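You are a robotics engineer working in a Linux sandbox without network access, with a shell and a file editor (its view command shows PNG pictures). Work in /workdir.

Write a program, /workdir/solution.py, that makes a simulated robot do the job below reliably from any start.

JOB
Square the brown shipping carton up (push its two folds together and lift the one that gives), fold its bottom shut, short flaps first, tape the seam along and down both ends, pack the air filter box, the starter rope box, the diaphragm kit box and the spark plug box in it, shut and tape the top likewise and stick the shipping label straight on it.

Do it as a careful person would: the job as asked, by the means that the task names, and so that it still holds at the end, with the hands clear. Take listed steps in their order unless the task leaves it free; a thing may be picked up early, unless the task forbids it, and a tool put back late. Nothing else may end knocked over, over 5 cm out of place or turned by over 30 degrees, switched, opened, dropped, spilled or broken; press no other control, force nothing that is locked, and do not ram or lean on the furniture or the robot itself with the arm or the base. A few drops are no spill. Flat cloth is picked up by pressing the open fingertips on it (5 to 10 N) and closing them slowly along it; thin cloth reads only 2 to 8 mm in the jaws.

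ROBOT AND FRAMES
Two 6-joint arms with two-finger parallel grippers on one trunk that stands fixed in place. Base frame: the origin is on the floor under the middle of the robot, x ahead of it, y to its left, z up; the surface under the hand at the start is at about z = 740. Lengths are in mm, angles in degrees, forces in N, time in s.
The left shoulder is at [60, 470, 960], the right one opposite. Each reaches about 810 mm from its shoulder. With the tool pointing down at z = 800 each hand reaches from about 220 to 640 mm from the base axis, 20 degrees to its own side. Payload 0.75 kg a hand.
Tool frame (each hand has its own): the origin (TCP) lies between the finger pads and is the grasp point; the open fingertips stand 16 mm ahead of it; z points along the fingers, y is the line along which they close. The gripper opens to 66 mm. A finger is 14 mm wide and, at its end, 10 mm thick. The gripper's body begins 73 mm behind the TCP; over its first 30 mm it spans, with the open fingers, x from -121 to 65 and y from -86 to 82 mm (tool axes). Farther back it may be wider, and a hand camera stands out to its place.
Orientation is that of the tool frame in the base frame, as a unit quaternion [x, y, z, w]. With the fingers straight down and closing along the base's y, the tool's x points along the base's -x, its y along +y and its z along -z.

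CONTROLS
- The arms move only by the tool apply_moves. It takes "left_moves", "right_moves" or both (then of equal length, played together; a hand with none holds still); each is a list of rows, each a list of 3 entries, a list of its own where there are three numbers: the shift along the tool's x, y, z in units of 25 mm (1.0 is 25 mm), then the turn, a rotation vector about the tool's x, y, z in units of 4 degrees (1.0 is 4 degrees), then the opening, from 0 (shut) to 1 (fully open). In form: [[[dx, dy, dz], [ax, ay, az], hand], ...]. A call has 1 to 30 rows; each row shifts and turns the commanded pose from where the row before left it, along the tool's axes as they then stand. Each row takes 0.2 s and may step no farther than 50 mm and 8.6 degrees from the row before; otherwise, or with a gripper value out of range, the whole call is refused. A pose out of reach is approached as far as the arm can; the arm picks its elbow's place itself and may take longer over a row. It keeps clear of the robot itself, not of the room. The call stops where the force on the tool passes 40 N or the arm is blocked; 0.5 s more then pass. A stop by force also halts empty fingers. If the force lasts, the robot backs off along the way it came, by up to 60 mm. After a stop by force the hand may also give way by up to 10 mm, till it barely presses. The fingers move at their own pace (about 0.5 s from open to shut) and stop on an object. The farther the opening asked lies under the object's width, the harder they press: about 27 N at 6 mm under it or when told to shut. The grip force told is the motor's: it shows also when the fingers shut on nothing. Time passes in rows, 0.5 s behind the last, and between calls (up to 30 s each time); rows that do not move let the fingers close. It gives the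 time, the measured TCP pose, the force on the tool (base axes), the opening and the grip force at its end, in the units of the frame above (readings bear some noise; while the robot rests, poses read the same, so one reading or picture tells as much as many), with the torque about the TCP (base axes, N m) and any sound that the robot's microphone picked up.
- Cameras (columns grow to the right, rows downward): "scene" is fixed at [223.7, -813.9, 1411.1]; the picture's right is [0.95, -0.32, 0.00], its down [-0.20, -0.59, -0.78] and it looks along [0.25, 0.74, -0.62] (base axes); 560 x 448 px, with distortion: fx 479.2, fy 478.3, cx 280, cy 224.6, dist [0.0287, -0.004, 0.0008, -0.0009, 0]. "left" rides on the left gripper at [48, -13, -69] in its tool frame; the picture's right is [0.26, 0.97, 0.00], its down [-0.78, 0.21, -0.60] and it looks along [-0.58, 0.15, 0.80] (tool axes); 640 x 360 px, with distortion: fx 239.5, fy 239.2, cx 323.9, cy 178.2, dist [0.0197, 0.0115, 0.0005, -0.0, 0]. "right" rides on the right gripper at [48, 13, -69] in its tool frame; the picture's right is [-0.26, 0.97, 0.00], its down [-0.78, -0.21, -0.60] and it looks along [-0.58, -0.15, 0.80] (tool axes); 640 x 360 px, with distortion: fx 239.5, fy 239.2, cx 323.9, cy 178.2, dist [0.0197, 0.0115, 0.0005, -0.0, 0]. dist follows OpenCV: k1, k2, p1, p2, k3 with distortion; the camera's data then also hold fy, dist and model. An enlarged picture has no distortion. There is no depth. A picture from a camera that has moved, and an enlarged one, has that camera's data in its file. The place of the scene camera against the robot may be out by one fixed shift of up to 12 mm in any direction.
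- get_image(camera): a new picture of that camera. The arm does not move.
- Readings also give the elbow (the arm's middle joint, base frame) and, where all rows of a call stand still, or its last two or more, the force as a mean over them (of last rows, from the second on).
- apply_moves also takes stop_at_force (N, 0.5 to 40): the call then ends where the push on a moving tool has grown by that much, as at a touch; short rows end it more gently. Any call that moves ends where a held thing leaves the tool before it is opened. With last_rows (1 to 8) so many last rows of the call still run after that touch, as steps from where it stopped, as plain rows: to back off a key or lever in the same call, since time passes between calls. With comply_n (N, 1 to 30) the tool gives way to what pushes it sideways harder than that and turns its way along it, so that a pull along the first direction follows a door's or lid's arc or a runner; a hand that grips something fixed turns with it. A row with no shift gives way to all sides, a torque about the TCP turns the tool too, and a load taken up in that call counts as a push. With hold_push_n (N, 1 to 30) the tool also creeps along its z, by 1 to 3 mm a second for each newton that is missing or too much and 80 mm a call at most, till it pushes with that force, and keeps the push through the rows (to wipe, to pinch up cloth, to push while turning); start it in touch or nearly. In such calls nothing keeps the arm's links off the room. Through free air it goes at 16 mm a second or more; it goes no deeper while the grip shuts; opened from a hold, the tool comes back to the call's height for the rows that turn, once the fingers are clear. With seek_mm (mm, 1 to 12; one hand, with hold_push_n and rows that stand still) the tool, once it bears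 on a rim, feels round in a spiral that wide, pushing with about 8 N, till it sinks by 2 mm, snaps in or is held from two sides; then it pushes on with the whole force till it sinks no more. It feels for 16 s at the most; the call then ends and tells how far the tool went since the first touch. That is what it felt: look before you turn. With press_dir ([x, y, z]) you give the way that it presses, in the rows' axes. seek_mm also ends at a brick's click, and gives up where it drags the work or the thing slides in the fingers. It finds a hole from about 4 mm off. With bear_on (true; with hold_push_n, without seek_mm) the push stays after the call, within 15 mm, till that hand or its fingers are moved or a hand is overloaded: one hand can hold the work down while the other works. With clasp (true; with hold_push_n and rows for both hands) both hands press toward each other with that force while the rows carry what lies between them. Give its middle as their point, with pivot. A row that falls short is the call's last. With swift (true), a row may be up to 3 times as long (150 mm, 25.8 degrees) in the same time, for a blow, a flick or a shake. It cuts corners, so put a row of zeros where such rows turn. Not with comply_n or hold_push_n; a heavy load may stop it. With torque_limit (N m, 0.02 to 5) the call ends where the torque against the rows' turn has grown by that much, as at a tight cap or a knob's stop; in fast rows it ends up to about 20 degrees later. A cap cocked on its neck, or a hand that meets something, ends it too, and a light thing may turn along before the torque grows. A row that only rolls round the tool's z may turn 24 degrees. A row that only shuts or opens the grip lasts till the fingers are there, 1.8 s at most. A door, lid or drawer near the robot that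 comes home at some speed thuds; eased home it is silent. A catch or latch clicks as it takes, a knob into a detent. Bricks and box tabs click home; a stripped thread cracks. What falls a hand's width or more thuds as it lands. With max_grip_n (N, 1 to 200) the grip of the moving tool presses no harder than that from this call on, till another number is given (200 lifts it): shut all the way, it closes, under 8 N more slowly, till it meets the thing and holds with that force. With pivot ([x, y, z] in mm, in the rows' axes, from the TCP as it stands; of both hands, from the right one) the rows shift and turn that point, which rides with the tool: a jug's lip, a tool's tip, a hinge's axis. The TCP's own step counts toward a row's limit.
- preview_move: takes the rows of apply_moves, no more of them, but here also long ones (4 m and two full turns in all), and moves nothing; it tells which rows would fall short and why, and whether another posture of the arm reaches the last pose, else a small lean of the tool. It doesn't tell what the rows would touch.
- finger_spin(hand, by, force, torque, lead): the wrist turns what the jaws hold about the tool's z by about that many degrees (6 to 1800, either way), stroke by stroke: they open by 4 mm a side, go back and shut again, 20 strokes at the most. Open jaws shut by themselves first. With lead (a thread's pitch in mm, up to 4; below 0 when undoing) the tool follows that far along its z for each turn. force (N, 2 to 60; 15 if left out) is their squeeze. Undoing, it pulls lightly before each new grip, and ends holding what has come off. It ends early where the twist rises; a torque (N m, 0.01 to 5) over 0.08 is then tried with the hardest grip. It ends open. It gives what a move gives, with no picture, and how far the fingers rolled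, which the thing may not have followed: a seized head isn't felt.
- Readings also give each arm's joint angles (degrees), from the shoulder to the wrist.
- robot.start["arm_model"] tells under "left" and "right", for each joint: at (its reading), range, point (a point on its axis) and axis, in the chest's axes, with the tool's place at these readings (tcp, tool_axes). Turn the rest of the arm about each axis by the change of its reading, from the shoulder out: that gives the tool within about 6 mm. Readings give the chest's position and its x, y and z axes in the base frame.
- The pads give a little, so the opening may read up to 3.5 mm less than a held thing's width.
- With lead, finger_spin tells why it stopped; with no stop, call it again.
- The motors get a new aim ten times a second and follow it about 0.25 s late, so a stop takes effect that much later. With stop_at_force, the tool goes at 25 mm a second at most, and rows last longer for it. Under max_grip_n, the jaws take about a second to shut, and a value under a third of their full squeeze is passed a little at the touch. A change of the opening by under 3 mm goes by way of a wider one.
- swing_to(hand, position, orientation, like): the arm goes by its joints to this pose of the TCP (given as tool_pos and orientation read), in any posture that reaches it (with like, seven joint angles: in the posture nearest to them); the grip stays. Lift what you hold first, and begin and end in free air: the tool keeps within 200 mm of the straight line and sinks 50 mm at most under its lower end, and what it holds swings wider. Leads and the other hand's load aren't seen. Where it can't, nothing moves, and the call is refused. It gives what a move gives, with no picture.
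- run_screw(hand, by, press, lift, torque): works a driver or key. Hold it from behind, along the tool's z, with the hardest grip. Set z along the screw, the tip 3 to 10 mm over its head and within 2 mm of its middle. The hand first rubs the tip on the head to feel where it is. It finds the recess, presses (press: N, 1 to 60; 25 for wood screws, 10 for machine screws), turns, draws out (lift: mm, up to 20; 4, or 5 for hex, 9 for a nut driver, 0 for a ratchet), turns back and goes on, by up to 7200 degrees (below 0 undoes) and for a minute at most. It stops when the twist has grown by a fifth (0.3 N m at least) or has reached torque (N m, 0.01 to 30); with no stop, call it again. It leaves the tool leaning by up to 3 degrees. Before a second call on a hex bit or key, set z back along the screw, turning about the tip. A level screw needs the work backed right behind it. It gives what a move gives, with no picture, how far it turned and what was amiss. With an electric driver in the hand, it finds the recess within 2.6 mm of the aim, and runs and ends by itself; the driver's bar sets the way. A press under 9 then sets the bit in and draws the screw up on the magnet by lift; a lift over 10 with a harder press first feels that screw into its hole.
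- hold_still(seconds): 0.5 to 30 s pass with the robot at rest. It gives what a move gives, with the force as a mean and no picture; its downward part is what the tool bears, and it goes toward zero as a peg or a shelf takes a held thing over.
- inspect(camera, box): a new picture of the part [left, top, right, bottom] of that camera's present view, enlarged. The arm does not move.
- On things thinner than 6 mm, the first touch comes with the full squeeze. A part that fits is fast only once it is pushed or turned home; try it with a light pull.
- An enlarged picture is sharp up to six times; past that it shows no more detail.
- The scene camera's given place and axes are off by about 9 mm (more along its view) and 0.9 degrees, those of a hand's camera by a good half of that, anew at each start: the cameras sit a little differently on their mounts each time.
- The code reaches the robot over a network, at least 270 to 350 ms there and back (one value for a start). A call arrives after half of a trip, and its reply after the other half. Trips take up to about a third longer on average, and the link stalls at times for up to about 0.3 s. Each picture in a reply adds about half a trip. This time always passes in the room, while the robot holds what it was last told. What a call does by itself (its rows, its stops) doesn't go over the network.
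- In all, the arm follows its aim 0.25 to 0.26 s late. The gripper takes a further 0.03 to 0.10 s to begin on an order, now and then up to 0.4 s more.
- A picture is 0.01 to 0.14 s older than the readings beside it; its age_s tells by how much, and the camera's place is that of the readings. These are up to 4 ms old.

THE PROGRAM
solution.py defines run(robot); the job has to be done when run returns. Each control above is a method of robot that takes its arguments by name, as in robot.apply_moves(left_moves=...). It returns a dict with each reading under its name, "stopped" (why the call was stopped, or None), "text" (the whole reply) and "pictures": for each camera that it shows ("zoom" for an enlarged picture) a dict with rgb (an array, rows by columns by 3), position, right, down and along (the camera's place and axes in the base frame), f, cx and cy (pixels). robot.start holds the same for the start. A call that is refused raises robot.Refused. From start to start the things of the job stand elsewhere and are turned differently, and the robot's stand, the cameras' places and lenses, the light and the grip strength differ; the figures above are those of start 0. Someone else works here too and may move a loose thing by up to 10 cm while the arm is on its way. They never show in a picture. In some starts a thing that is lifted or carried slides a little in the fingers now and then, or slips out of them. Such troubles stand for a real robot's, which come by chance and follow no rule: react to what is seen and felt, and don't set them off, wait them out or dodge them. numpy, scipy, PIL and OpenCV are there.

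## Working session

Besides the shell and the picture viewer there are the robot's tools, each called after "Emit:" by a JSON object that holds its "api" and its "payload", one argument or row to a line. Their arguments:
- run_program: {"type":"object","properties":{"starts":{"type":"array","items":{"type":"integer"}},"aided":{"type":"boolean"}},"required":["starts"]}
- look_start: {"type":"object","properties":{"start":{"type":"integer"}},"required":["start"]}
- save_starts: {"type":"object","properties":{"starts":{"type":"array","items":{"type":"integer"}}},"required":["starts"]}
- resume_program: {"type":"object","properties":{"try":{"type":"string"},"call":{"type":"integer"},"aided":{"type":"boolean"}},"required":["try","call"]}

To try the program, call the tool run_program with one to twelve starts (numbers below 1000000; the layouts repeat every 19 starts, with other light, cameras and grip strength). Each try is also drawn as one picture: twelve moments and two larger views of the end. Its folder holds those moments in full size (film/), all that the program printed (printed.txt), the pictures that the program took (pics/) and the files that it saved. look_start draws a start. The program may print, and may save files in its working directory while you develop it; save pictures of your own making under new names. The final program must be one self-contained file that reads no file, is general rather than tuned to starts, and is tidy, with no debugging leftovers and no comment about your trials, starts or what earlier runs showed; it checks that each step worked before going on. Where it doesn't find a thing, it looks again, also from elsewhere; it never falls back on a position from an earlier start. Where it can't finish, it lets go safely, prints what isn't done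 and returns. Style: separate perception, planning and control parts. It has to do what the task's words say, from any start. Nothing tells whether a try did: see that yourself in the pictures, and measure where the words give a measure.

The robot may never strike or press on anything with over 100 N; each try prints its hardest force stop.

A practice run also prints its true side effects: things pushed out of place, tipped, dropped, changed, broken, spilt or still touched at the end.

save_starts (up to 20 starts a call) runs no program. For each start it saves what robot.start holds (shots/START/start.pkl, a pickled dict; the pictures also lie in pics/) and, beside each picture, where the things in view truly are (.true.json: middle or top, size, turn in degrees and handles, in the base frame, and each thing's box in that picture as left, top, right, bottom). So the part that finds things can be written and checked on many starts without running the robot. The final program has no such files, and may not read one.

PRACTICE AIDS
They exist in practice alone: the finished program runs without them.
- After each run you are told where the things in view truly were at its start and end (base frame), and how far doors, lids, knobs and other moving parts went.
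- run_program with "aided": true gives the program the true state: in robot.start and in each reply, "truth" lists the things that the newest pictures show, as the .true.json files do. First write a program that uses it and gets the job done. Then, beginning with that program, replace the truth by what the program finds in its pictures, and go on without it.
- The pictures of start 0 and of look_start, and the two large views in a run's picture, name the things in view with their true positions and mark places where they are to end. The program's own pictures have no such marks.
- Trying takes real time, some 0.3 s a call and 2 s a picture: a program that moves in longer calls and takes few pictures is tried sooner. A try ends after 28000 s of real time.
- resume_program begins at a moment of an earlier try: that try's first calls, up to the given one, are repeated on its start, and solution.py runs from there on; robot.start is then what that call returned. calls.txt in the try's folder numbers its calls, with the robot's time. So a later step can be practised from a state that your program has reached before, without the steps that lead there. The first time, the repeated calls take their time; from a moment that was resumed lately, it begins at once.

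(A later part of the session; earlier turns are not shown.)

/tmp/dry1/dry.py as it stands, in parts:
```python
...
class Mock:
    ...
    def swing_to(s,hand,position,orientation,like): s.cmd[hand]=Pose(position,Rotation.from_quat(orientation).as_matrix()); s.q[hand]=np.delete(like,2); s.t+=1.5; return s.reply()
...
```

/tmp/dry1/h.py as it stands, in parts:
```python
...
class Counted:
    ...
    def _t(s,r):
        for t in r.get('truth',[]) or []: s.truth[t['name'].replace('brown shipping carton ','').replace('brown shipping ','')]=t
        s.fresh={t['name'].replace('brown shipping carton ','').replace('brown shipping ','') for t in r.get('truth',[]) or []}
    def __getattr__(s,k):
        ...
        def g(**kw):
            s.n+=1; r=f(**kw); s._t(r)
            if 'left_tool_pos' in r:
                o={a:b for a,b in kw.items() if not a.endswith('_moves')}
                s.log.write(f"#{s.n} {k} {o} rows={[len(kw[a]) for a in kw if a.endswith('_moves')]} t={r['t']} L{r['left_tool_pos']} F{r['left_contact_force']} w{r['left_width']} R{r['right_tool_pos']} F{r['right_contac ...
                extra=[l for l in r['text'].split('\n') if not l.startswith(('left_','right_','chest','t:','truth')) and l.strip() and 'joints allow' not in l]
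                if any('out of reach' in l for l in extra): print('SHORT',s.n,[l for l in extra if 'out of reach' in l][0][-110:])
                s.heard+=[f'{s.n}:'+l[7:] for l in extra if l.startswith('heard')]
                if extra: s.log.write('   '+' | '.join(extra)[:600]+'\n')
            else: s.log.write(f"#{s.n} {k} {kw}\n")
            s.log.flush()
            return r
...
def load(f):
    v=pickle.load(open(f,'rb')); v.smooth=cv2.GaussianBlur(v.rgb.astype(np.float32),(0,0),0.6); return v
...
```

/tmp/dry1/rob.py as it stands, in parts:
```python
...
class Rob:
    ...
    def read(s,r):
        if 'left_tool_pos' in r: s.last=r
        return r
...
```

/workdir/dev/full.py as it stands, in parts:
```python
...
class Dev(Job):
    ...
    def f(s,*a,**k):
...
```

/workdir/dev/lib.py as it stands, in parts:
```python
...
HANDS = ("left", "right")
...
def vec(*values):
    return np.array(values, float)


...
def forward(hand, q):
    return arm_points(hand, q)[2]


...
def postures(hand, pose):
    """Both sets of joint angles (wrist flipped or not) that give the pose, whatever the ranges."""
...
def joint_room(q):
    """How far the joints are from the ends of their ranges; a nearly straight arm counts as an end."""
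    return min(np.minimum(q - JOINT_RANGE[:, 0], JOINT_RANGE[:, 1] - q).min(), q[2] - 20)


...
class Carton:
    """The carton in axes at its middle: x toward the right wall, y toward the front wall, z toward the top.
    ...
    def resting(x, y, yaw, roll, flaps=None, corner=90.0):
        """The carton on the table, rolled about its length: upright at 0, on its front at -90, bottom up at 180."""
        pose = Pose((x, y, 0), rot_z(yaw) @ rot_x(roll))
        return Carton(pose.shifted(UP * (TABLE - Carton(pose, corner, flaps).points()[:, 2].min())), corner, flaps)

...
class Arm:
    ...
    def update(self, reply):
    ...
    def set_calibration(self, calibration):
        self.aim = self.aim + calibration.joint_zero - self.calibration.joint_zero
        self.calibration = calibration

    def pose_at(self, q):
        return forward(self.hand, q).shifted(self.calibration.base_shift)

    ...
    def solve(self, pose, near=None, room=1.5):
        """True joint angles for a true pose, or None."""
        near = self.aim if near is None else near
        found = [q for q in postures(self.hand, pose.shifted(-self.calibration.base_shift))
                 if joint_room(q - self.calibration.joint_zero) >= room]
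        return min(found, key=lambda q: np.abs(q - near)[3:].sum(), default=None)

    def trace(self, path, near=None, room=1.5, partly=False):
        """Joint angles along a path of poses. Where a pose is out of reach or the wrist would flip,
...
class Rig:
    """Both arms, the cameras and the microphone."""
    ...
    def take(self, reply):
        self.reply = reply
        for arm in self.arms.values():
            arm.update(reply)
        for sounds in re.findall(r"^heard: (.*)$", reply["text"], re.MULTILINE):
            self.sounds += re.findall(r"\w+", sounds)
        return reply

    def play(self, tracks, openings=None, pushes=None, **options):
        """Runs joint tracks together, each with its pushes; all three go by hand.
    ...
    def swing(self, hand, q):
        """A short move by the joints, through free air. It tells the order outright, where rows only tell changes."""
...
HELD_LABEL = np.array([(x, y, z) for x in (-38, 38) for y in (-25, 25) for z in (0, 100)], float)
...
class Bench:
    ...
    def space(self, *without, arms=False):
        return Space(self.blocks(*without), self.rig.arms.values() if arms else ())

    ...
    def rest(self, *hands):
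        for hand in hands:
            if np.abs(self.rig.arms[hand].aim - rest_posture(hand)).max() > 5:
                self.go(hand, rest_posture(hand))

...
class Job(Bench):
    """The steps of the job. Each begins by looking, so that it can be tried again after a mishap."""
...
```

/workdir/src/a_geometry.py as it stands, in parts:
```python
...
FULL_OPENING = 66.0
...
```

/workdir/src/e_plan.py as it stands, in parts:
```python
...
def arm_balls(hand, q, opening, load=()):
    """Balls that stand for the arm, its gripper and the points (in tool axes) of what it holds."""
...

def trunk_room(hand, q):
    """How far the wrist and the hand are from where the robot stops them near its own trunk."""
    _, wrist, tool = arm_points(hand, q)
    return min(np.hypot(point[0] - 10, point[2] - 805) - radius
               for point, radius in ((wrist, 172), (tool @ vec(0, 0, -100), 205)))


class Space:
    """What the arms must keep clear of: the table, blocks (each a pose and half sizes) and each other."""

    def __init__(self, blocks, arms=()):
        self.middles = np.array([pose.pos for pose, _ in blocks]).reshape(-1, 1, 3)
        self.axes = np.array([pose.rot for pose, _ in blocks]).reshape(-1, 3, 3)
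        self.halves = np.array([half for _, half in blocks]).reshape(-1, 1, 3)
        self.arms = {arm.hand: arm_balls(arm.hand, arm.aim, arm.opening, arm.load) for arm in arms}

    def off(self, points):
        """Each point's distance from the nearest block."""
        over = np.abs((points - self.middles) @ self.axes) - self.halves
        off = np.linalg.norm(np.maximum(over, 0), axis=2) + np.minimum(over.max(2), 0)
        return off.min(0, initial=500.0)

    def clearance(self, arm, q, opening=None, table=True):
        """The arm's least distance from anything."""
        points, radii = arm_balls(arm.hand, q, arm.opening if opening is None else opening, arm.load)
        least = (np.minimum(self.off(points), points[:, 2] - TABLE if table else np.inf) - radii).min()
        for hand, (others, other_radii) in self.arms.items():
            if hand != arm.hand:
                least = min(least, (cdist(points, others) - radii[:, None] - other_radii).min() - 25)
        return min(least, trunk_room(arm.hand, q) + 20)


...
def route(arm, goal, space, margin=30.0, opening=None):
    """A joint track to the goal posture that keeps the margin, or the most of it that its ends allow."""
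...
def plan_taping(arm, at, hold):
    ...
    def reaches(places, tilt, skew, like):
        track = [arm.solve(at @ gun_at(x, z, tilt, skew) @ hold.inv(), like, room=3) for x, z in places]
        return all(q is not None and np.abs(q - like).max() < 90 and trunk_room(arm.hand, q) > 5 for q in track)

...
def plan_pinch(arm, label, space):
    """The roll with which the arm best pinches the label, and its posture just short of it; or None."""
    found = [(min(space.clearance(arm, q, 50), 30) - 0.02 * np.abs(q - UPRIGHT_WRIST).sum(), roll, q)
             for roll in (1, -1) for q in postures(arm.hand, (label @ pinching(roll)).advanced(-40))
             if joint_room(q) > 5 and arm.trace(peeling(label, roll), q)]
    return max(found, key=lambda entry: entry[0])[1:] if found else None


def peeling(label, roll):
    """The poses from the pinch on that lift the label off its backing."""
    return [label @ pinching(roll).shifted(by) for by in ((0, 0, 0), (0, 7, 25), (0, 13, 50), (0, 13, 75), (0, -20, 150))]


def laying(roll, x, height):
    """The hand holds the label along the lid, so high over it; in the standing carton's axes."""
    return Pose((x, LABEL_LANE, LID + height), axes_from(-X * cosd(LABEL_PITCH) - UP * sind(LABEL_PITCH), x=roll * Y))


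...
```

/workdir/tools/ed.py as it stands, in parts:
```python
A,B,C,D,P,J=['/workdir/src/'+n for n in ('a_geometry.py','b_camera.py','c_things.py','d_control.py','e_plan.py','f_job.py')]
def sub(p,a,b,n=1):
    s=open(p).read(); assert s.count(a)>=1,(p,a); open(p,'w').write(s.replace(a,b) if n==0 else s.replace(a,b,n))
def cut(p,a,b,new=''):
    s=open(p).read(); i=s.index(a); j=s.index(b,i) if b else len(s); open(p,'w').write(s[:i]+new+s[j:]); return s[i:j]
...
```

```bash
cd /workdir/dev; PYTHONPATH=../tools python3 - <<'E'
import os; os.chdir('/workdir')
from ed import *
cut(P,'def trunk_room(','class Space:','''def trunk_room(arm, q):
    """How far the hand is from where the robot, going by its readings, stops it near its plate and its arms' stands."""
    points, radii = (part[:-13] for part in arm_balls(arm.hand, q - arm.calibration.joint_zero, FULL_OPENING))
    x, y, z = points.T
    over = np.array([(x - 177, z - 828), (np.hypot(x - 60, np.abs(y) - 470) - 101, z - 906)])
    return (np.linalg.norm(np.maximum(over, 0), axis=1) + np.minimum(over.max(1), 0) - 0.85 * radii).min() - 12


''')
sub(P,'return min(least, trunk_room(arm.hand, q) + 20)','return min(least, trunk_room(arm, q))')
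sub(P,'trunk_room(arm.hand, q) > 5','trunk_room(arm, q) > 0')
E
cat ../tools/ed.py; cut -c1-230 ../runs/063_start28/notes.txt | sed -n '3,60p' | grep -v "see_box"
```

```text
A,B,C,D,P,J=['/workdir/src/'+n for n in ('a_geometry.py','b_camera.py','c_things.py','d_control.py','e_plan.py','f_job.py')]
def sub(p,a,b,n=1):
    s=open(p).read(); assert s.count(a)>=1,(p,a); open(p,'w').write(s.replace(a,b) if n==0 else s.replace(a,b,n))
def cut(p,a,b,new=''):
    s=open(p).read(); i=s.index(a); j=s.index(b,i) if b else len(s); open(p,'w').write(s[:i]+new+s[j:]); return s[i:j]
import atexit,os
atexit.register(lambda:os.system('sh /workdir/tools/build.sh'))
[41 t120 c14] CK s1 call 41
[41 t120 c14] == 1 finding the things
[53 t142 c23] survey  air[362 311]65(-2,0,-0) sta[639 -85]-3(0,0,0) dia[416 198]-8(-1,1,1) spa[650  86]89(-0,-0,0) gun 1,1,1 label 1,-2,1
[54 t151 c23] CK s2 call 54
[54 t151 c23] == 2 making room
[63 t166 c25] take_box air  True
[69 t176 c25] put_box_down  sta[639 -85]-3(0,0,0) dia[416 198]-8(-1,1,1) spa[650  86]89(-0,-0,0) air[310 310]0(-3,2,1) gun 1,1,1 label 1,-2,1
[77 t186 c25] take_box dia  True
[83 t197 c25] put_box_down  sta[639 -85]-3(0,0,0) spa[650  86]89(-0,-0,0) air[310 310]0(-3,2,1) dia[310 400]0(-3,2,1) gun 1,1,1 label 1,-2,1
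[83 t197 c25] take_box spa  False
[94 t222 c27] drag_box spa sta[639 -85]-3(0,0,0) spa[535 279]99(-0,-1,0) air[310 310]0(-3,2,1) dia[310 400]0(-3,2,1) gun 1,1,1 label 1,-2,1
[104 t239 c27] take_box spa  True
[111 t250 c28] put_box_down  sta[639 -85]-3(0,0,0) air[310 310]0(-3,2,1) dia[310 400]0(-3,2,1) spa[400 320]90(0,1,0) gun 1,1,1 label 1,-2,1
[111 t250 c28] take_box sta  False
[122 t284 c29] drag_box sta sta[644 -36]12(0,0,-1) air[310 310]0(-3,2,1) dia[310 400]0(-3,2,1) spa[400 320]90(0,1,0) gun 1,1,1 label 1,-2,1
[122 t284 c29] take_box sta  False
[133 t316 c30] drag_box sta sta[647 -42]17(0,1,-0) air[310 310]0(-3,2,1) dia[310 400]0(-3,2,1) spa[400 320]90(0,1,0) gun 1,1,1 label 1,-2,1
[133 t316 c30] take_box sta  False
[145 t349 c32] drag_box sta sta[651 -40]29(1,1,1) air[310 310]0(-3,2,1) dia[310 400]0(-3,2,1) spa[400 320]90(0,1,0) gun 1,1,1 label 1,-2,1
[145 t349 c32] take_box sta  False
[156 t384 c34] drag_box sta sta[535  54]34(-0,1,0) air[310 310]0(-3,2,1) dia[310 400]0(-3,2,1) spa[400 320]90(0,1,0) gun 1,1,1 label 1,-2,1
[160 t391 c34] recover  flat [376.   7.] -71 c 2 err [67.  1.] -24.0 
[160 t391 c36] take_box sta  False
[169 t411 c38] drag_box sta sta[476 154]38(-0,1,1) air[310 310]0(-3,2,1) dia[310 400]0(-3,2,1) spa[400 320]90(0,1,0) gun 1,1,1 label 1,-2,1
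[179 t426 c38] take_box sta  True
[186 t438 c39] put_box_down  air[310 310]0(-3,2,1) dia[310 400]0(-3,2,1) spa[400 320]90(0,1,0) sta[470 400]90(-1,-2,0) gun 1,1,1 label 1,-2,1
[187 t439 c39] CK s3 call 187
[187 t439 c39] == 3 squaring the carton up
[189 t442 c40] see_flat  flat [363.   6.] -65 c 2 err [-1.  0.] 0.2 
[194 t467 c55] recover  flat [ 426. -131.] 115 c 90 err [-64. 137.] -179.6 
[196 t470 c55] see_flat  flat [363.   6.] -65 c 2 err [-0.  0.] 0.0 
[200 t490 c69] recover  flat [ 426. -131.] 115 c 90 err [-63. 137.] -179.8 
[202 t494 c70] see_flat  flat [363.   6.] -65 c 2 err [-0. -0.] 0.1 
[206 t515 c85] recover  flat [ 426. -131.] 115 c 90 err [-63. 137.] -179.8 
```

View /workdir/runs/063_start28/film.png

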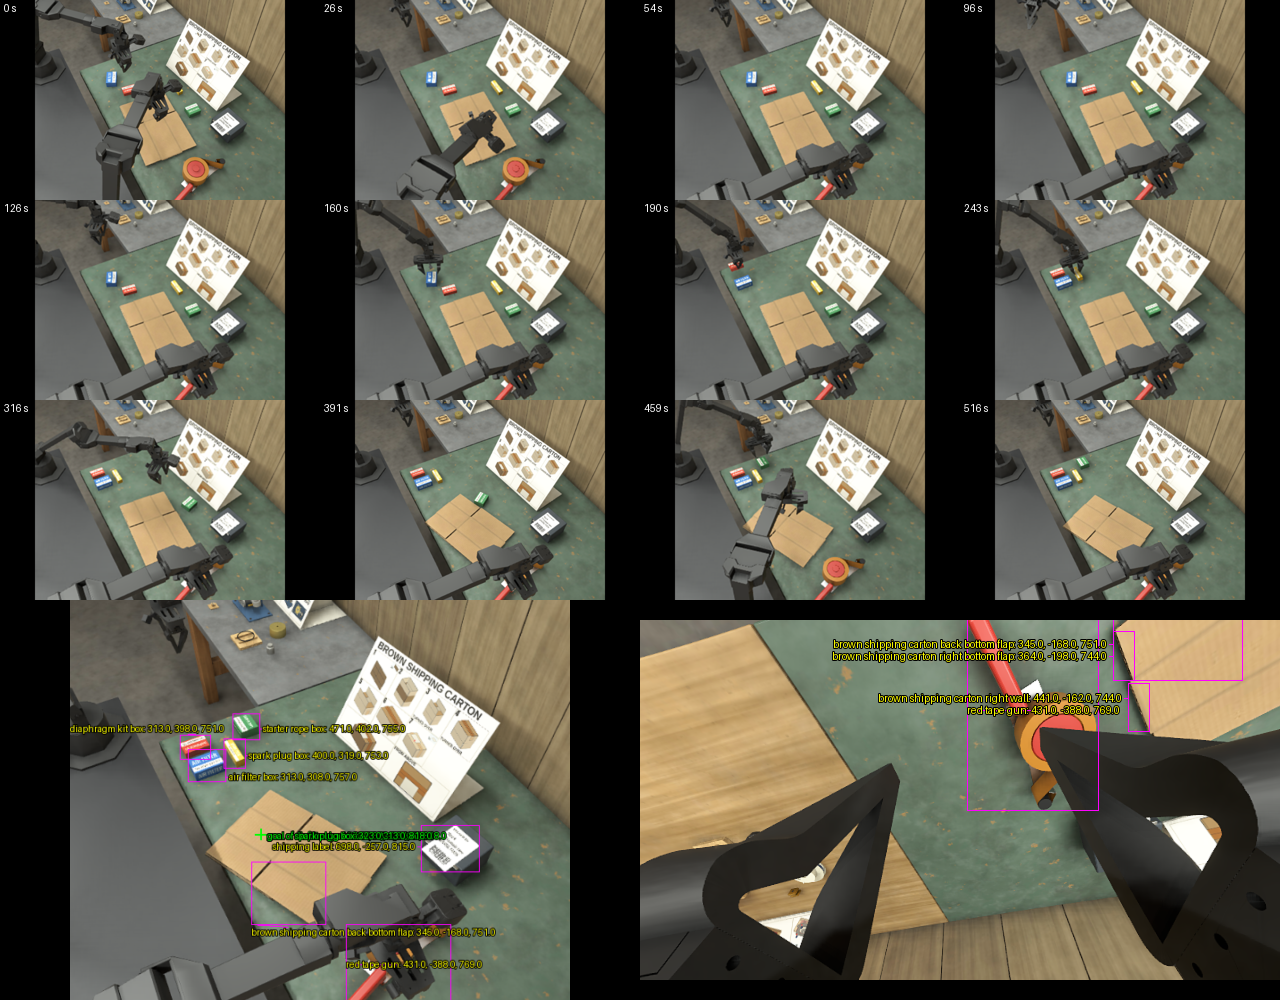

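```bash
cd /workdir/dev; grep -A1 -E "^#(11[3-9]|12[4-9]|130|13[5-9]|14[01]|149|15[0-3]) " ../runs/063_start28/log.txt | grep -v "^--\|get_image" | cut -c1-190; cut -c1-200 ../runs/063_start36/notes.txt | tail -22;  grep -B1 -A1 "out of reach" ../runs/063_start36/log.txt | cut -c1-250
```

```text
#114 apply_moves {} rows=[20] t=259.9 L[344.9, 479.9, 1041.6] F[4.1, -0.3, 1.0] w66.0 R[338.7, -477.6, 1048.2] F[0.4, 0.1, -0.4] w66.1 stop=None
#115 apply_moves {} rows=[18] t=264.4 L[343.7, 480.3, 1041.6] F[3.1, 0.1, 1.0] w66.0 R[635.9, -91.2, 835.0] F[-10.2, -7.0, 1.6] w0.1 stop=None
#116 apply_moves {} rows=[2] t=265.7 L[343.5, 480.4, 1041.6] F[3.8, 0.8, 0.7] w66.0 R[637.0, -90.7, 808.4] F[1.6, 1.2, 1.9] w0.1 stop=None
#117 apply_moves {} rows=[1] t=266.7 L[343.4, 480.4, 1041.5] F[3.8, 0.2, 0.1] w66.0 R[635.3, -93.6, 798.5] F[1.3, 0.2, 1.6] w0.1 stop=None
#118 apply_moves {} rows=[1] t=267.8 L[343.2, 480.5, 1041.5] F[3.8, 0.1, 0.7] w66.0 R[634.7, -95.8, 792.7] F[0.8, 0.1, 1.9] w0.1 stop=None
#119 apply_moves {} rows=[23] t=273.3 L[342.5, 480.5, 1041.4] F[2.5, -1.1, -0.5] w66.0 R[615.5, 3.2, 823.0] F[9.9, 7.9, -4.1] w0.1 stop=None
#120 apply_moves {} rows=[26] t=279.5 L[342.0, 480.7, 1041.5] F[1.8, -0.2, 0.4] w66.0 R[338.7, -478.0, 1043.9] F[4.1, -0.6, 1.0] w0.1 stop=None
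#125 apply_moves {} rows=[22] t=293.5 L[343.7, 480.3, 1044.1] F[3.9, -0.5, 0.7] w66.0 R[336.5, -478.2, 1043.6] F[2.1, 0.2, 0.3] w0.1 stop=None
#126 apply_moves {} rows=[18] t=298.0 L[342.4, 480.4, 1043.3] F[3.8, 0.9, 0.2] w66.0 R[636.2, -41.9, 831.0] F[-9.0, -5.4, 1.3] w0.1 stop=None
#127 apply_moves {} rows=[2] t=299.2 L[342.3, 480.4, 1043.3] F[4.4, -0.5, 1.4] w66.0 R[640.3, -44.6, 803.0] F[-8.3, -6.6, 2.5] w0.1 stop=None
#128 apply_moves {} rows=[1] t=300.3 L[342.1, 480.5, 1043.3] F[2.6, -0.4, 1.1] w66.0 R[639.0, -46.1, 796.4] F[1.2, 0.7, 1.2] w0.1 stop=None
#129 apply_moves {} rows=[1] t=301.3 L[342.0, 480.5, 1043.2] F[3.0, -0.2, 0.4] w66.0 R[637.0, -47.9, 789.8] F[0.9, 1.2, 1.6] w0.1 stop=None
#130 apply_moves {} rows=[15] t=305.1 L[341.5, 480.7, 1043.5] F[1.2, -0.5, 0.3] w66.0 R[615.5, -9.9, 822.3] F[7.0, 6.7, -3.2] w0.1 stop=None
#131 apply_moves {} rows=[25] t=311.1 L[341.1, 480.9, 1043.7] F[2.2, -0.8, -0.3] w66.0 R[339.2, -478.5, 1042.1] F[4.5, 0.2, 1.1] w0.1 stop=None
#136 apply_moves {} rows=[16] t=325.5 L[343.7, 478.0, 1046.0] F[4.4, -0.1, 1.2] w66.0 R[336.7, -478.4, 1041.4] F[2.3, -0.2, -0.3] w0.1 stop=None
#137 apply_moves {} rows=[18] t=330.0 L[342.3, 478.5, 1045.5] F[4.3, 0.2, 0.4] w66.0 R[640.4, -48.8, 835.2] F[-9.2, -6.1, 2.1] w0.1 stop=None
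#138 apply_moves {} rows=[2] t=331.2 L[342.1, 478.5, 1045.4] F[3.6, -0.2, 0.1] w66.0 R[643.6, -52.6, 804.3] F[-8.5, -6.7, 2.1] w0.1 stop=None
#139 apply_moves {} rows=[1] t=332.3 L[342.0, 478.6, 1045.4] F[3.3, -0.4, 0.4] w66.0 R[642.7, -53.9, 797.0] F[2.3, 1.2, 2.4] w0.1 stop=None
#140 apply_moves {} rows=[1] t=333.3 L[341.9, 478.6, 1045.4] F[3.6, 0.4, -0.1] w66.0 R[641.1, -54.0, 792.4] F[-9.8, -6.4, 1.2] w0.1 stop=None
#141 apply_moves {} rows=[1] t=334.3 L[341.8, 478.6, 1045.4] F[3.6, 0.5, 0.5] w66.0 R[642.3, -55.4, 789.5] F[-8.2, -6.7, 1.3] w0.1 stop=None
#142 apply_moves {} rows=[17] t=338.6 L[341.6, 478.9, 1045.5] F[2.1, -0.3, -0.8] w66.0 R[612.1, -1.1, 820.1] F[9.3, 8.0, -3.6] w0.1 stop=None
#149 apply_moves {} rows=[18] t=363.5 L[339.3, 482.6, 1044.7] F[4.0, -0.6, 0.6] w66.0 R[645.8, -43.1, 834.2] F[-8.4, -5.9, 1.2] w0.1 stop=None
#150 apply_moves {} rows=[2] t=364.7 L[339.2, 482.6, 1044.6] F[5.2, 0.8, -0.1] w66.0 R[649.6, -48.2, 804.6] F[-8.2, -6.3, 2.4] w0.1 stop=None
#151 apply_moves {} rows=[1] t=365.8 L[339.0, 482.6, 1044.6] F[4.6, 0.6, 0.4] w66.0 R[646.4, -53.0, 790.7] F[3.4, 3.5, 0.8] w0.1 stop=None
#152 apply_moves {} rows=[30] t=372.8 L[338.2, 483.0, 1044.6] F[2.7, -0.7, 0.7] w66.0 R[469.5, 90.2, 772.0] F[-6.5, -8.1, 2.5] w0.1 stop=None
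#153 apply_moves {} rows=[9] t=375.5 L[338.0, 483.1, 1044.6] F[2.9, 0.1, 0.9] w66.0 R[468.2, 103.4, 828.6] F[-0.3, 0.7, -3.8] w0.1 stop=None
#154 apply_moves {} rows=[24] t=381.2 L[337.5, 483.0, 1044.7] F[1.9, -0.2, 0.6] w66.0 R[338.8, -478.8, 1045.3] F[5.1, 0.6, 1.0] w0.1 stop=None
[524 t1173 c112]   roller true[-123.    4.   54.] t50 s2 bel[-124.    3.   56.] t50 w21.8 523:rip, rip
[526 t1175 c112]   roller true[-127.    6.   20.] t46 s2 bel[-106.    2.   43.] t55 w24.3 525:rip
[528 t1178 c112]   roller true[-128.    8.   -9.] t45 s2 bel[-102.    6.   18.] t55 w24.8 527:rip, snap, rip
[530 t1180 c112]   roller true[-147.    7.  -13.] t42 s3 bel[-120.    5.   13.] t53 w24.8 
[535 t1201 c112] tape_seam  true K[422 -30 793] y-65 Z[1 0] c88 B[90 90 90 90] T[90 90 90 90] err [ 3. -0. -0.] -0.0 533:snap
[544 t1216 c112] put_gun_back  true K[422 -31 792] y-65 Z[0 0] c88 B[90 90 90 90] T[90 90 90 90] err [3. 0. 1.] 0.0 
[548 t1225 c114] see_carton  true K[422 -30 792] y-65 Z[0 0] c88 B[90 90 90 90] T[90 90 90 90] err [1. 0. 0.] 0.5 
[548 t1225 c114] check_tape  true K[422 -30 792] y-65 Z[0 0] c88 B[90 90 90 90] T[90 90 90 90] err [1. 0. 0.] 0.5 
[557 t1244 c114] CK s12 call 557
[557 t1244 c114] == 12 sticking the label on
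[561 t1251 c115] see_carton  true K[422 -30 792] y-65 Z[0 0] c88 B[90 90 90 90] T[90 90 90 90] err [ 1. -0.  0.] 0.4 
[580 t1293 c122] see_carton  true K[398 100 792] y-93 Z[0 0] c88 B[90 90 90 90] T[90 90 90 90] err [ 1. -0.  0.] 0.4 
[580 t1293 c122] carry 400 100 -90 0 true K[398 100 792] y-93 Z[0 0] c88 B[90 90 90 90] T[90 90 90 90] err [ 1. -0.  0.] 0.4 
[594 t1325 c123] peel_label  true K[398  99 792] y-93 Z[0 0] c88 B[90 90 90 90] T[90 90 90 90] err [ 1. -0.  0.] 0.4 
[599 t1334 c123] FAIL in lay_label right hand out of reach, approached as far as the arm can: row 4 (row 4: joint 4 at its end (1 is at the shoulder); short by 41.0 mm and 8.0 degrees)
[604 t1342 c124] FAIL in recover right hand out of reach, approached as far as the arm can: row 1 (row 1: joint 4 at its end (1 is at the shoulder); short by 28.0 mm and 5.0 degrees)
[609 t1352 c125] see_carton  true K[398 100 792] y-93 Z[0 0] c88 B[90 90 90 90] T[90 90 90 90] err [1. 1. 0.] 0.2 
[618 t1369 c126] FAIL in peel_label the label was not found
[621 t1374 c126] recover  true K[398  99 792] y-93 Z[0 0] c88 B[90 90 90 90] T[90 90 90 90] err [1. 1. 0.] 0.3 
[625 t1382 c128] see_carton  true K[398 100 792] y-93 Z[0 0] c88 B[90 90 90 90] T[90 90 90 90] err [1. 0. 0.] 0.1 
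[634 t1400 c129] FAIL in peel_label the label was not found
[637 t1405 c129] recover  true K[398  99 792] y-93 Z[0 0] c88 B[90 90 90 90] T[90 90 90 90] err [1. 0. 0.] 0.1 
#598 apply_moves {} rows=[6] t=1333.1 L[379.1, 235.8, 928.7] F[0.8, -0.3, 0.7] w40.1 R[540.8, -192.5, 1057.8] F[-3.4, -3.0, 0.2] w0.3 stop=None
   right hand out of reach, approached as far as the arm can: row 4 (row 4: joint 4 at its end (1 is at the shoulder); short by 41.0 mm and 8.0 degrees)
#599 apply_moves {} rows=[1] t=1334.3 L[379.0, 234.9, 929.1] F[3.0, -1.3, -1.5] w40.1 R[541.0, -192.4, 1058.0] F[-2.1, -2.3, 0.1] w0.3 stop=None
--
#603 apply_moves {} rows=[2] t=1340.7 L[343.3, 480.5, 1037.3] F[0.8, -0.4, -3.1] w48.2 R[542.9, -195.7, 1060.1] F[5.2, 4.5, -1.5] w0.3 stop=None
   right hand out of reach, approached as far as the arm can: row 1 (row 1: joint 4 at its end (1 is at the shoulder); short by 28.0 mm and 5.0 degrees)
#604 apply_moves {} rows=[1] t=1341.8 L[342.4, 480.6, 1035.0] F[3.7, -0.7, 1.4] w48.2 R[542.8, -195.8, 1060.1] F[4.6, 3.6, -1.5] w0.3 stop=None
```

```bash
cd /workdir/dev; grep -E "^#(59[2-9]|60[0-9]) " ../runs/063_start36/log.txt | cut -c1-420; cat > t_g.py <<'E'
from h import *
from full import *
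d=pickle.load(open('../runs/063_start36/ck_s12.pkl','rb')); rig=d['rig']; job=Job(rig); vars(job).update(d['state']['job'])
arm=rig.right; print(arm.calibration.joint_zero,job.label.pos,job.label.yaw)
roll,q=plan_pinch(arm,job.label,job.space('feeder')); print(roll,q.round()); tr=arm.trace(peeling(job.label,roll),q); print(tr[-1].round())
arm.aim=tr[-1]; arm.load=HELD_LABEL; job.carton=Carton.resting(399,100,-93,0,job.carton.flaps); at=job.carton.standing
print([p.round() for p in postures('right',at@laying(roll,35,100))]); g=arm.solve(at@laying(roll,35,100),arm.aim)
for q in route(arm,g,job.space(),opening=0): print(q.round(),arm.pose_at(q).pos.round())
E
python3 t_g.py
```

```text
#592 apply_moves {} rows=[17] t=1322.1 L[347.0, 479.0, 1037.8] F[0.3, 0.3, -0.1] w65.8 R[600.5, -317.5, 900.9] F[1.8, 1.4, -3.1] w0.3 stop=None
#593 apply_moves {} rows=[9] t=1324.9 L[347.0, 479.0, 1037.8] F[-0.3, 0.3, -0.3] w65.8 R[567.2, -316.4, 976.0] F[5.1, 1.7, -3.2] w0.3 stop=None
#594 get_image {'camera': 'scene'}
#595 apply_moves {} rows=[14] t=1329.1 L[380.2, 235.9, 930.3] F[-0.2, 0.1, 2.3] w40.1 R[566.3, -314.7, 976.4] F[3.9, 1.8, -1.8] w0.3 stop=None
#596 apply_moves {} rows=[2] t=1330.6 L[379.4, 235.7, 929.1] F[0.5, -0.1, 1.3] w40.1 R[569.2, -320.3, 1041.7] F[0.9, 0.7, -2.2] w0.3 stop=None
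#598 apply_moves {} rows=[6] t=1333.1 L[379.1, 235.8, 928.7] F[0.8, -0.3, 0.7] w40.1 R[540.8, -192.5, 1057.8] F[-3.4, -3.0, 0.2] w0.3 stop=None
#599 apply_moves {} rows=[1] t=1334.3 L[379.0, 234.9, 929.1] F[3.0, -1.3, -1.5] w40.1 R[541.0, -192.4, 1058.0] F[-2.1, -2.3, 0.1] w0.3 stop=None
#600 apply_moves {} rows=[2] t=1335.5 L[377.9, 236.2, 929.7] F[5.0, -2.9, -1.2] w48.2 R[541.0, -192.2, 1058.0] F[-1.6, -1.2, -0.3] w0.3 stop=None
#601 apply_moves {} rows=[14] t=1339.2 L[343.5, 480.3, 1036.8] F[1.0, -0.6, -2.7] w48.2 R[541.1, -192.0, 1058.2] F[-2.5, -1.8, -0.1] w0.3 stop=None
#603 apply_moves {} rows=[2] t=1340.7 L[343.3, 480.5, 1037.3] F[0.8, -0.4, -3.1] w48.2 R[542.9, -195.7, 1060.1] F[5.2, 4.5, -1.5] w0.3 stop=None
#604 apply_moves {} rows=[1] t=1341.8 L[342.4, 480.6, 1035.0] F[3.7, -0.7, 1.4] w48.2 R[542.8, -195.8, 1060.1] F[4.6, 3.6, -1.5] w0.3 stop=None
#605 apply_moves {} rows=[10] t=1344.7 L[281.8, 221.8, 1013.9] F[2.5, -2.4, 0.9] w66.2 R[542.5, -196.0, 1060.3] F[4.2, 3.5, -0.9] w0.3 stop=None
#606 get_image {'camera': 'left'}
#607 swing_to {'hand': 'right', 'position': [505.9234837036057, -104.83978049758676, 1108.355667564343], 'like': [35.35442435422632, 8.2720611733141, 0.0, 100.93917651175028, 102.89134006405985, 11.798003542495433, -32.71371697362897], 'orientation': [0.21298753608185428, 0.7597142563859189, 0.5500680068792354, 0.27367087153308167]} rows=[] t=1347.0 L[281.6, 221.8, 1013.9] F[2.2, -2.6, 0.7] w66.2 R[504.9, -105.8, 109
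#608 apply_moves {} rows=[18] t=1351.5 L[281.4, 221.9, 1013.8] F[0.7, -2.5, 0.4] w66.2 R[309.4, -49.7, 1024.5] F[-2.5, -4.7, -2.4] w65.9 stop=None
#609 get_image {'camera': 'right'}
[ 0.5  0.1  0.1 -1.6 -0.8 -3.8] [ 642.4 -306.5  815. ] -81.83696034146733
-1 [ 21.  27. 121.  24. -29.  76.]
[ 21.  10. 114.  74. -11.  22.]
[array([50., 31., 86., 77., 32., -5.]), array([  50.,   31.,   86., -103.,  -32.,  175.])]
[ 21.   8. 111.  99. -12.  -3.] [ 571. -321. 1008.]
[ 21.   5. 108. 126. -13. -30.] [ 569. -317. 1037.]
[ 23.   6. 106. 121. -10. -27.] [ 573. -285. 1045.]
[ 25.   8. 104. 117.  -6. -24.] [ 574. -252. 1051.]
[ 27.  10. 102. 112.  -3. -21.] [ 572. -218. 1056.]
[ 29.  11. 100. 108.   0. -19.] [ 566. -185. 1059.]
[ 31.  13.  99. 104.   4. -16.] [ 558. -153. 1061.]
[ 33.  14.  97.  99.   7. -13.] [ 546. -121. 1062.]
[ 35.  16.  95.  95.  11. -10.] [ 531.  -91. 1060.]
[37. 17. 93. 91. 14. -7.] [ 514.  -62. 1057.]
[39. 19. 91. 87. 17. -4.] [ 495.  -35. 1053.]
[41. 20. 90. 82. 21. -2.] [ 473.  -10. 1046.]
[44. 22. 88. 78. 24.  1.] [ 450.   13. 1039.]
[46. 23. 86. 73. 28.  4.] [ 425.   34. 1029.]
[48. 25. 84. 69. 32.  7.] [ 399.   51. 1018.]
[50. 27. 82. 64. 35. 10.] [ 371.   66. 1005.]
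[50. 29. 84. 70. 34.  3.] [371.  68. 975.]
[50. 31. 86. 77. 32. -5.] [371.  66. 945.]
```

```bash
cd /workdir; python3 - <<'E'
s=open('dev/h.py').read()
s=s.replace("""            s.n+=1; r=f(**kw); s._t(r)
""","""            s.n+=1
            try: r=f(**kw)
            except s.Refused as e:
                s.log.write(f"#{s.n} {k} REFUSED {e} {str(kw)[:300]}\\n"); s.log.flush(); print('REFUSED',s.n,k,str(e)[:200]); raise
            s._t(r)
""")
s=s.replace("""w{r['right_width']} stop={r['stopped']}""","""w{r['right_width']} stop={r['stopped']} q{[round(a) for h in HANDS for a in np.delete(r[h+'_joint angles'],2)]} g{r['left_finger_force']},{r['right_finger_force']}""")
open('dev/h.py','w').write(s)
E
cat > solution.py <<'E'
import sys; sys.path.insert(0,'/workdir/dev')
from full import *
def run(robot):
    rig=Rig(Counted(robot)); job=Job(rig); job.rest(*HANDS); arm=rig.right
    d=pickle.load(open('/workdir/runs/063_start36/ck_s12.pkl','rb')); arm.set_calibration(d['rig'].right.calibration)
    q0=vec(21,10,114,74,-11,22)
    rig.swing('right',vec(21,12,115,40,-25,55)); print(arm.joints)
    rig.play({'right':[q0]}); print(arm.joints)
    rig.play({'right':[vec(21,8,111,99,-12,-3),vec(21,5,108,126,-13,-30)]}); print(arm.joints,arm.stand)
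    try: rig.swing('right',vec(37,17,93,91,14,-7)); print(arm.joints)
    except Failure as e: print(e,arm.joints)
    rng=np.random.default_rng(0); n=0
    while n<25:
        q=vec(rng.uniform(10,50),rng.uniform(-5,20),rng.uniform(85,120),rng.uniform(-150,150),rng.uniform(15,35)*(-1)**n,rng.uniform(-150,150))
        if forward('right',q).pos[2]<1000: continue
        n+=1; a=arm.joints.copy()
        try: rig.swing('right',q)
        except Failure as e: print(str(e)[:80])
        if np.abs(arm.stand-q).max()>12: print(a.round(),q.round(),arm.joints.round())
E
```

```text
(no output)
```

Emit:
{"api": "run_program", "payload": {
  "starts": [36],
  "aided": true
}}

```text
start 36: the program ran to its end; ended at 103 s after 33 calls; force stops 0; side effects: none; picture: runs/065_start36/film.png
truly, at the start (base frame, mm): brown shipping carton middle [421.0, -128.0, 742.0], turned -74.0 degrees; air filter box middle [334.0, 171.0, 757.0], turned -40.0 degrees; brown shipping carton inside top [379.0, -140.0, 818.0], turned -74.0 degrees; starter rope box middle [472.0, 82.0, 755.0], turned 52.0 degrees; diaphragm kit box middle [569.0, 110.0, 751.0], turned -71.0 degrees; spark plug box middle [610.0, -111.0, 753.0], turned -47.0 degrees; shipping label middle [640.0, -308.0, 815.0], turned -83.0 degrees; brown shipping carton left bottom flap middle [330.0, -117.0, 748.0], turned to 0.0 degrees (shut 90.0, open 0.0); brown shipping carton front bottom flap middle [336.0, -152.0, 742.0], turned to 0.0 degrees (shut 90.0, open 0.0); brown shipping carton left wall middle [412.0, -94.0, 748.0], turned to 2.0 degrees (shut 90.0, open 0.0); brown shipping carton back bottom flap middle [377.0, -296.0, 751.0], turned to 0.0 degrees (shut 90.0,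 open 0.0); brown shipping carton back wall middle [463.0, -272.0, 751.0], turned to 178.0 degrees (shut 90.0, open 0.0); brown shipping carton left top flap middle [493.0, -71.0, 748.0], turned to 0.0 degrees (shut 90.0, open 0.0); brown shipping carton front top flap middle [507.0, -103.0, 742.0], turned to 0.0 degrees (shut 90.0, open 0.0); brown shipping carton back top flap middle [548.0, -247.0, 751.0], turned to 0.0 degrees (shut 90.0, open 0.0)
truly, at the end (base frame, mm): brown shipping carton middle [421.0, -128.0, 742.0], turned -74.0 degrees; air filter box middle [334.0, 171.0, 757.0], turned -40.0 degrees; brown shipping carton inside top [379.0, -140.0, 818.0], turned -74.0 degrees; starter rope box middle [472.0, 82.0, 755.0], turned 52.0 degrees; diaphragm kit box middle [569.0, 110.0, 751.0], turned -71.0 degrees; spark plug box middle [610.0, -111.0, 753.0], turned -47.0 degrees; shipping label middle [640.0, -308.0, 815.0], turned -83.0 degrees; label feeder middle [666.0, -305.0, 777.0], turned -83.0 degrees; brown shipping carton back top flap middle [548.0, -247.0, 751.0], turned to 0.0 degrees (shut 90.0, open 0.0); brown shipping carton back wall middle [463.0, -272.0, 751.0], turned to 178.0 degrees (shut 90.0, open 0.0); brown shipping carton front top flap middle [507.0, -103.0, 742.0], turned to 0.0 degrees (shut 90.0, open 0.0)
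truly, parts that move: brown shipping carton left bottom flap turns from 90 (shut) to 0 (open) degrees: 0 at the start, 0 to 0 on the way, 0 at the end; brown shipping carton front bottom flap turns from 90 (shut) to 0 (open) degrees: 0 at the start, 0 to 0 on the way, 0 at the end; brown shipping carton left wall turns from 90 (shut) to 0 (open) degrees: 2 at the start, 2 to 2 on the way, 2 at the end; brown shipping carton back bottom flap turns from 90 (shut) to 0 (open) degrees: 0 at the start, 0 to 0 on the way, 0 at the end; brown shipping carton back wall turns from 90 (shut) to 0 (open) degrees: 178 at the start, 178 to 178 on the way, 178 at the end; brown shipping carton left top flap turns from 90 (shut) to 0 (open) degrees: 0 at the start, 0 to 0 on the way, 0 at the end; brown shipping carton front top flap turns from 90 (shut) to 0 (open) degrees: 0 at the start, 0 to 0 on the way, 0 at the end; brown shipping carton back top flap turns from 90 (shut) to 0 (open) degrees: 0 at the start, 0 to 0 on the way, 0 at the end
[ 20.4  11.8 115.   41.4 -23.7  59.2]
[ 20.5   9.7 113.8  75.4 -10.1  25.3]
[ 20.6   4.5 108.1 127.2 -12.3 -26.3] [ 21.    4.6 108.1 125.4 -13.1 -29.9]
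[36.7 16.9 92.8 91.6 14.9 -1.9]
REFUSED 20 swing_to it found no way there; nothing moved
SHORT 21 as the arm can: row 5 (row 5: the arm can't take that pose from this posture; short by 7.0 mm and 5.0 degrees)
right hand out of reach, approached as far as the arm can: row 5 (row 5: the arm
[ 45.   0.  89. -62.  28.  20.] [ 42.   9.  95. -26. -31.  38.] [ 42.   1.  92. -58.   1.  46.]
```

```bash
cd /workdir; cat > solution.py <<'E'
import sys; sys.path.insert(0,'/workdir/dev')
from full import *
def run(robot):
    rig=Rig(Counted(robot)); job=Job(rig); job.rest(*HANDS); arm=rig.right
    d=pickle.load(open('/workdir/runs/063_start36/ck_s12.pkl','rb')); arm.set_calibration(d['rig'].right.calibration)
    def sw(q,like=True):
        o=forward('right',q); kw=dict(like=np.insert(q,2,0).tolist()) if like else {}
        try: r=rig.take(robot.swing_to(hand='right',position=o.pos.tolist(),orientation=Rotation.from_matrix(o.rot).as_quat().tolist(),**kw))
        except robot.Refused as e: return str(e)[:14]
        return 'ok' if np.abs(arm.joints-q).max()<10 else str(arm.joints.round())
    a,b=vec(45,0,89,-62,28,20),vec(42,9,95,-26,-31,38)
    for db in (0,0,vec(0,0,0,0,10,0),vec(0,0,0,-36,0,0),vec(0,-9,0,0,0,0),vec(0,0,0,0,0,20),vec(0,0,0,0,-8,0),vec(0,0,-10,0,0,0)):
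        print(sw(a),db,sw(b+db),forward('right',b+db).pos.round())
    rng=np.random.default_rng(1); n=0; bad=0
    while n<70:
        q=vec(rng.uniform(10,50),rng.uniform(-5,20),rng.uniform(85,120),rng.uniform(-150,150),rng.uniform(12,20)*(-1)**n,rng.uniform(-150,150))
        p=q+rng.normal(size=6)*(6,4,4,20,0,20); p[4]=-q[4]
        if min(forward('right',x).pos[2] for x in(p,q))<960 or joint_room(p)<5: continue
        n+=1; r1=sw(q); a=arm.joints.round(); r2=sw(p)
        if r1!='ok': print('A',r1,q.round())
        if r2!='ok': print('B',r2,a,p.round())
E
```

```text
(no output)
```

Emit:
{"api": "run_program", "payload": {
  "starts": [36],
  "aided": true
}}

```text
start 36: the program ran to its end; ended at 397 s after 158 calls; force stops 0; side effects: none; picture: runs/066_start36/film.png
truly, at the start (base frame, mm): brown shipping carton middle [421.0, -128.0, 742.0], turned -74.0 degrees; air filter box middle [334.0, 171.0, 757.0], turned -40.0 degrees; brown shipping carton inside top [379.0, -140.0, 818.0], turned -74.0 degrees; starter rope box middle [472.0, 82.0, 755.0], turned 52.0 degrees; diaphragm kit box middle [569.0, 110.0, 751.0], turned -71.0 degrees; spark plug box middle [610.0, -111.0, 753.0], turned -47.0 degrees; shipping label middle [640.0, -308.0, 815.0], turned -83.0 degrees; brown shipping carton left bottom flap middle [330.0, -117.0, 748.0], turned to 0.0 degrees (shut 90.0, open 0.0); brown shipping carton front bottom flap middle [336.0, -152.0, 742.0], turned to 0.0 degrees (shut 90.0, open 0.0); brown shipping carton left wall middle [412.0, -94.0, 748.0], turned to 2.0 degrees (shut 90.0, open 0.0); brown shipping carton back bottom flap middle [377.0, -296.0, 751.0], turned to 0.0 degrees (shut 90.0,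 open 0.0); brown shipping carton back wall middle [463.0, -272.0, 751.0], turned to 178.0 degrees (shut 90.0, open 0.0); brown shipping carton left top flap middle [493.0, -71.0, 748.0], turned to 0.0 degrees (shut 90.0, open 0.0); brown shipping carton front top flap middle [507.0, -103.0, 742.0], turned to 0.0 degrees (shut 90.0, open 0.0); brown shipping carton back top flap middle [548.0, -247.0, 751.0], turned to 0.0 degrees (shut 90.0, open 0.0)
truly, at the end (base frame, mm): brown shipping carton middle [421.0, -128.0, 742.0], turned -74.0 degrees; air filter box middle [334.0, 171.0, 757.0], turned -40.0 degrees; brown shipping carton inside top [379.0, -140.0, 818.0], turned -74.0 degrees; starter rope box middle [472.0, 82.0, 755.0], turned 52.0 degrees; diaphragm kit box middle [569.0, 110.0, 751.0], turned -71.0 degrees; spark plug box middle [610.0, -111.0, 753.0], turned -47.0 degrees; shipping label middle [640.0, -308.0, 815.0], turned -83.0 degrees; brown shipping carton left wall middle [412.0, -94.0, 748.0], turned to 2.0 degrees (shut 90.0, open 0.0); brown shipping carton left top flap middle [493.0, -71.0, 748.0], turned to 0.0 degrees (shut 90.0, open 0.0); brown shipping carton front top flap middle [507.0, -103.0, 742.0], turned to 0.0 degrees (shut 90.0, open 0.0); brown shipping carton left bottom flap middle [330.0, -117.0, 748.0], turned to 0.0 degrees (shut 90.0, open 0.0); brown shipping carton front bottom flap middle [336.0, -152.0, 742.0], turned to 0.0 degrees (shut 90.0, open 0.0); brown shipping carton back wall middle [463.0, -272.0, 751.0], turned to 178.0 degrees (shut 90.0, open 0.0); brown shipping carton back top flap middle [548.0, -247.0, 751.0], turned to 0.0 degrees (shut 90.0, open 0.0); brown shipping carton back bottom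 flap middle [377.0, -296.0, 751.0], turned to 0.0 degrees (shut 90.0, open 0.0); label feeder middle [666.0, -305.0, 777.0], turned -83.0 degrees
truly, parts that move: brown shipping carton left bottom flap turns from 90 (shut) to 0 (open) degrees: 0 at the start, 0 to 0 on the way, 0 at the end; brown shipping carton front bottom flap turns from 90 (shut) to 0 (open) degrees: 0 at the start, 0 to 0 on the way, 0 at the end; brown shipping carton left wall turns from 90 (shut) to 0 (open) degrees: 2 at the start, 2 to 2 on the way, 2 at the end; brown shipping carton back bottom flap turns from 90 (shut) to 0 (open) degrees: 0 at the start, 0 to 0 on the way, 0 at the end; brown shipping carton back wall turns from 90 (shut) to 0 (open) degrees: 178 at the start, 178 to 178 on the way, 178 at the end; brown shipping carton left top flap turns from 90 (shut) to 0 (open) degrees: 0 at the start, 0 to 0 on the way, 0 at the end; brown shipping carton front top flap turns from 90 (shut) to 0 (open) degrees: 0 at the start, 0 to 0 on the way, 0 at the end; brown shipping carton back top flap turns from 90 (shut) to 0 (open) degrees: 0 at the start, 0 to 0 on the way, 0 at the end
ok 0 it found no wa [ 465.  -45. 1223.]
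ok 0 it found no wa [ 465.  -45. 1223.]
ok [ 0.  0.  0.  0. 10.  0.] ok [ 480.  -50. 1192.]
ok [  0.   0.   0. -36.   0.   0.] ok [ 426.  -18. 1180.]
ok [ 0. -9.  0.  0.  0.  0.] ok [ 429.  -77. 1311.]
ok [ 0.  0.  0.  0.  0. 20.] it found no wa [ 465.  -45. 1223.]
ok [ 0.  0.  0.  0. -8.  0.] it found no wa [ 450.  -45. 1246.]
ok [  0.   0. -10.   0.   0.   0.] ok [ 462.  -47. 1306.]
```

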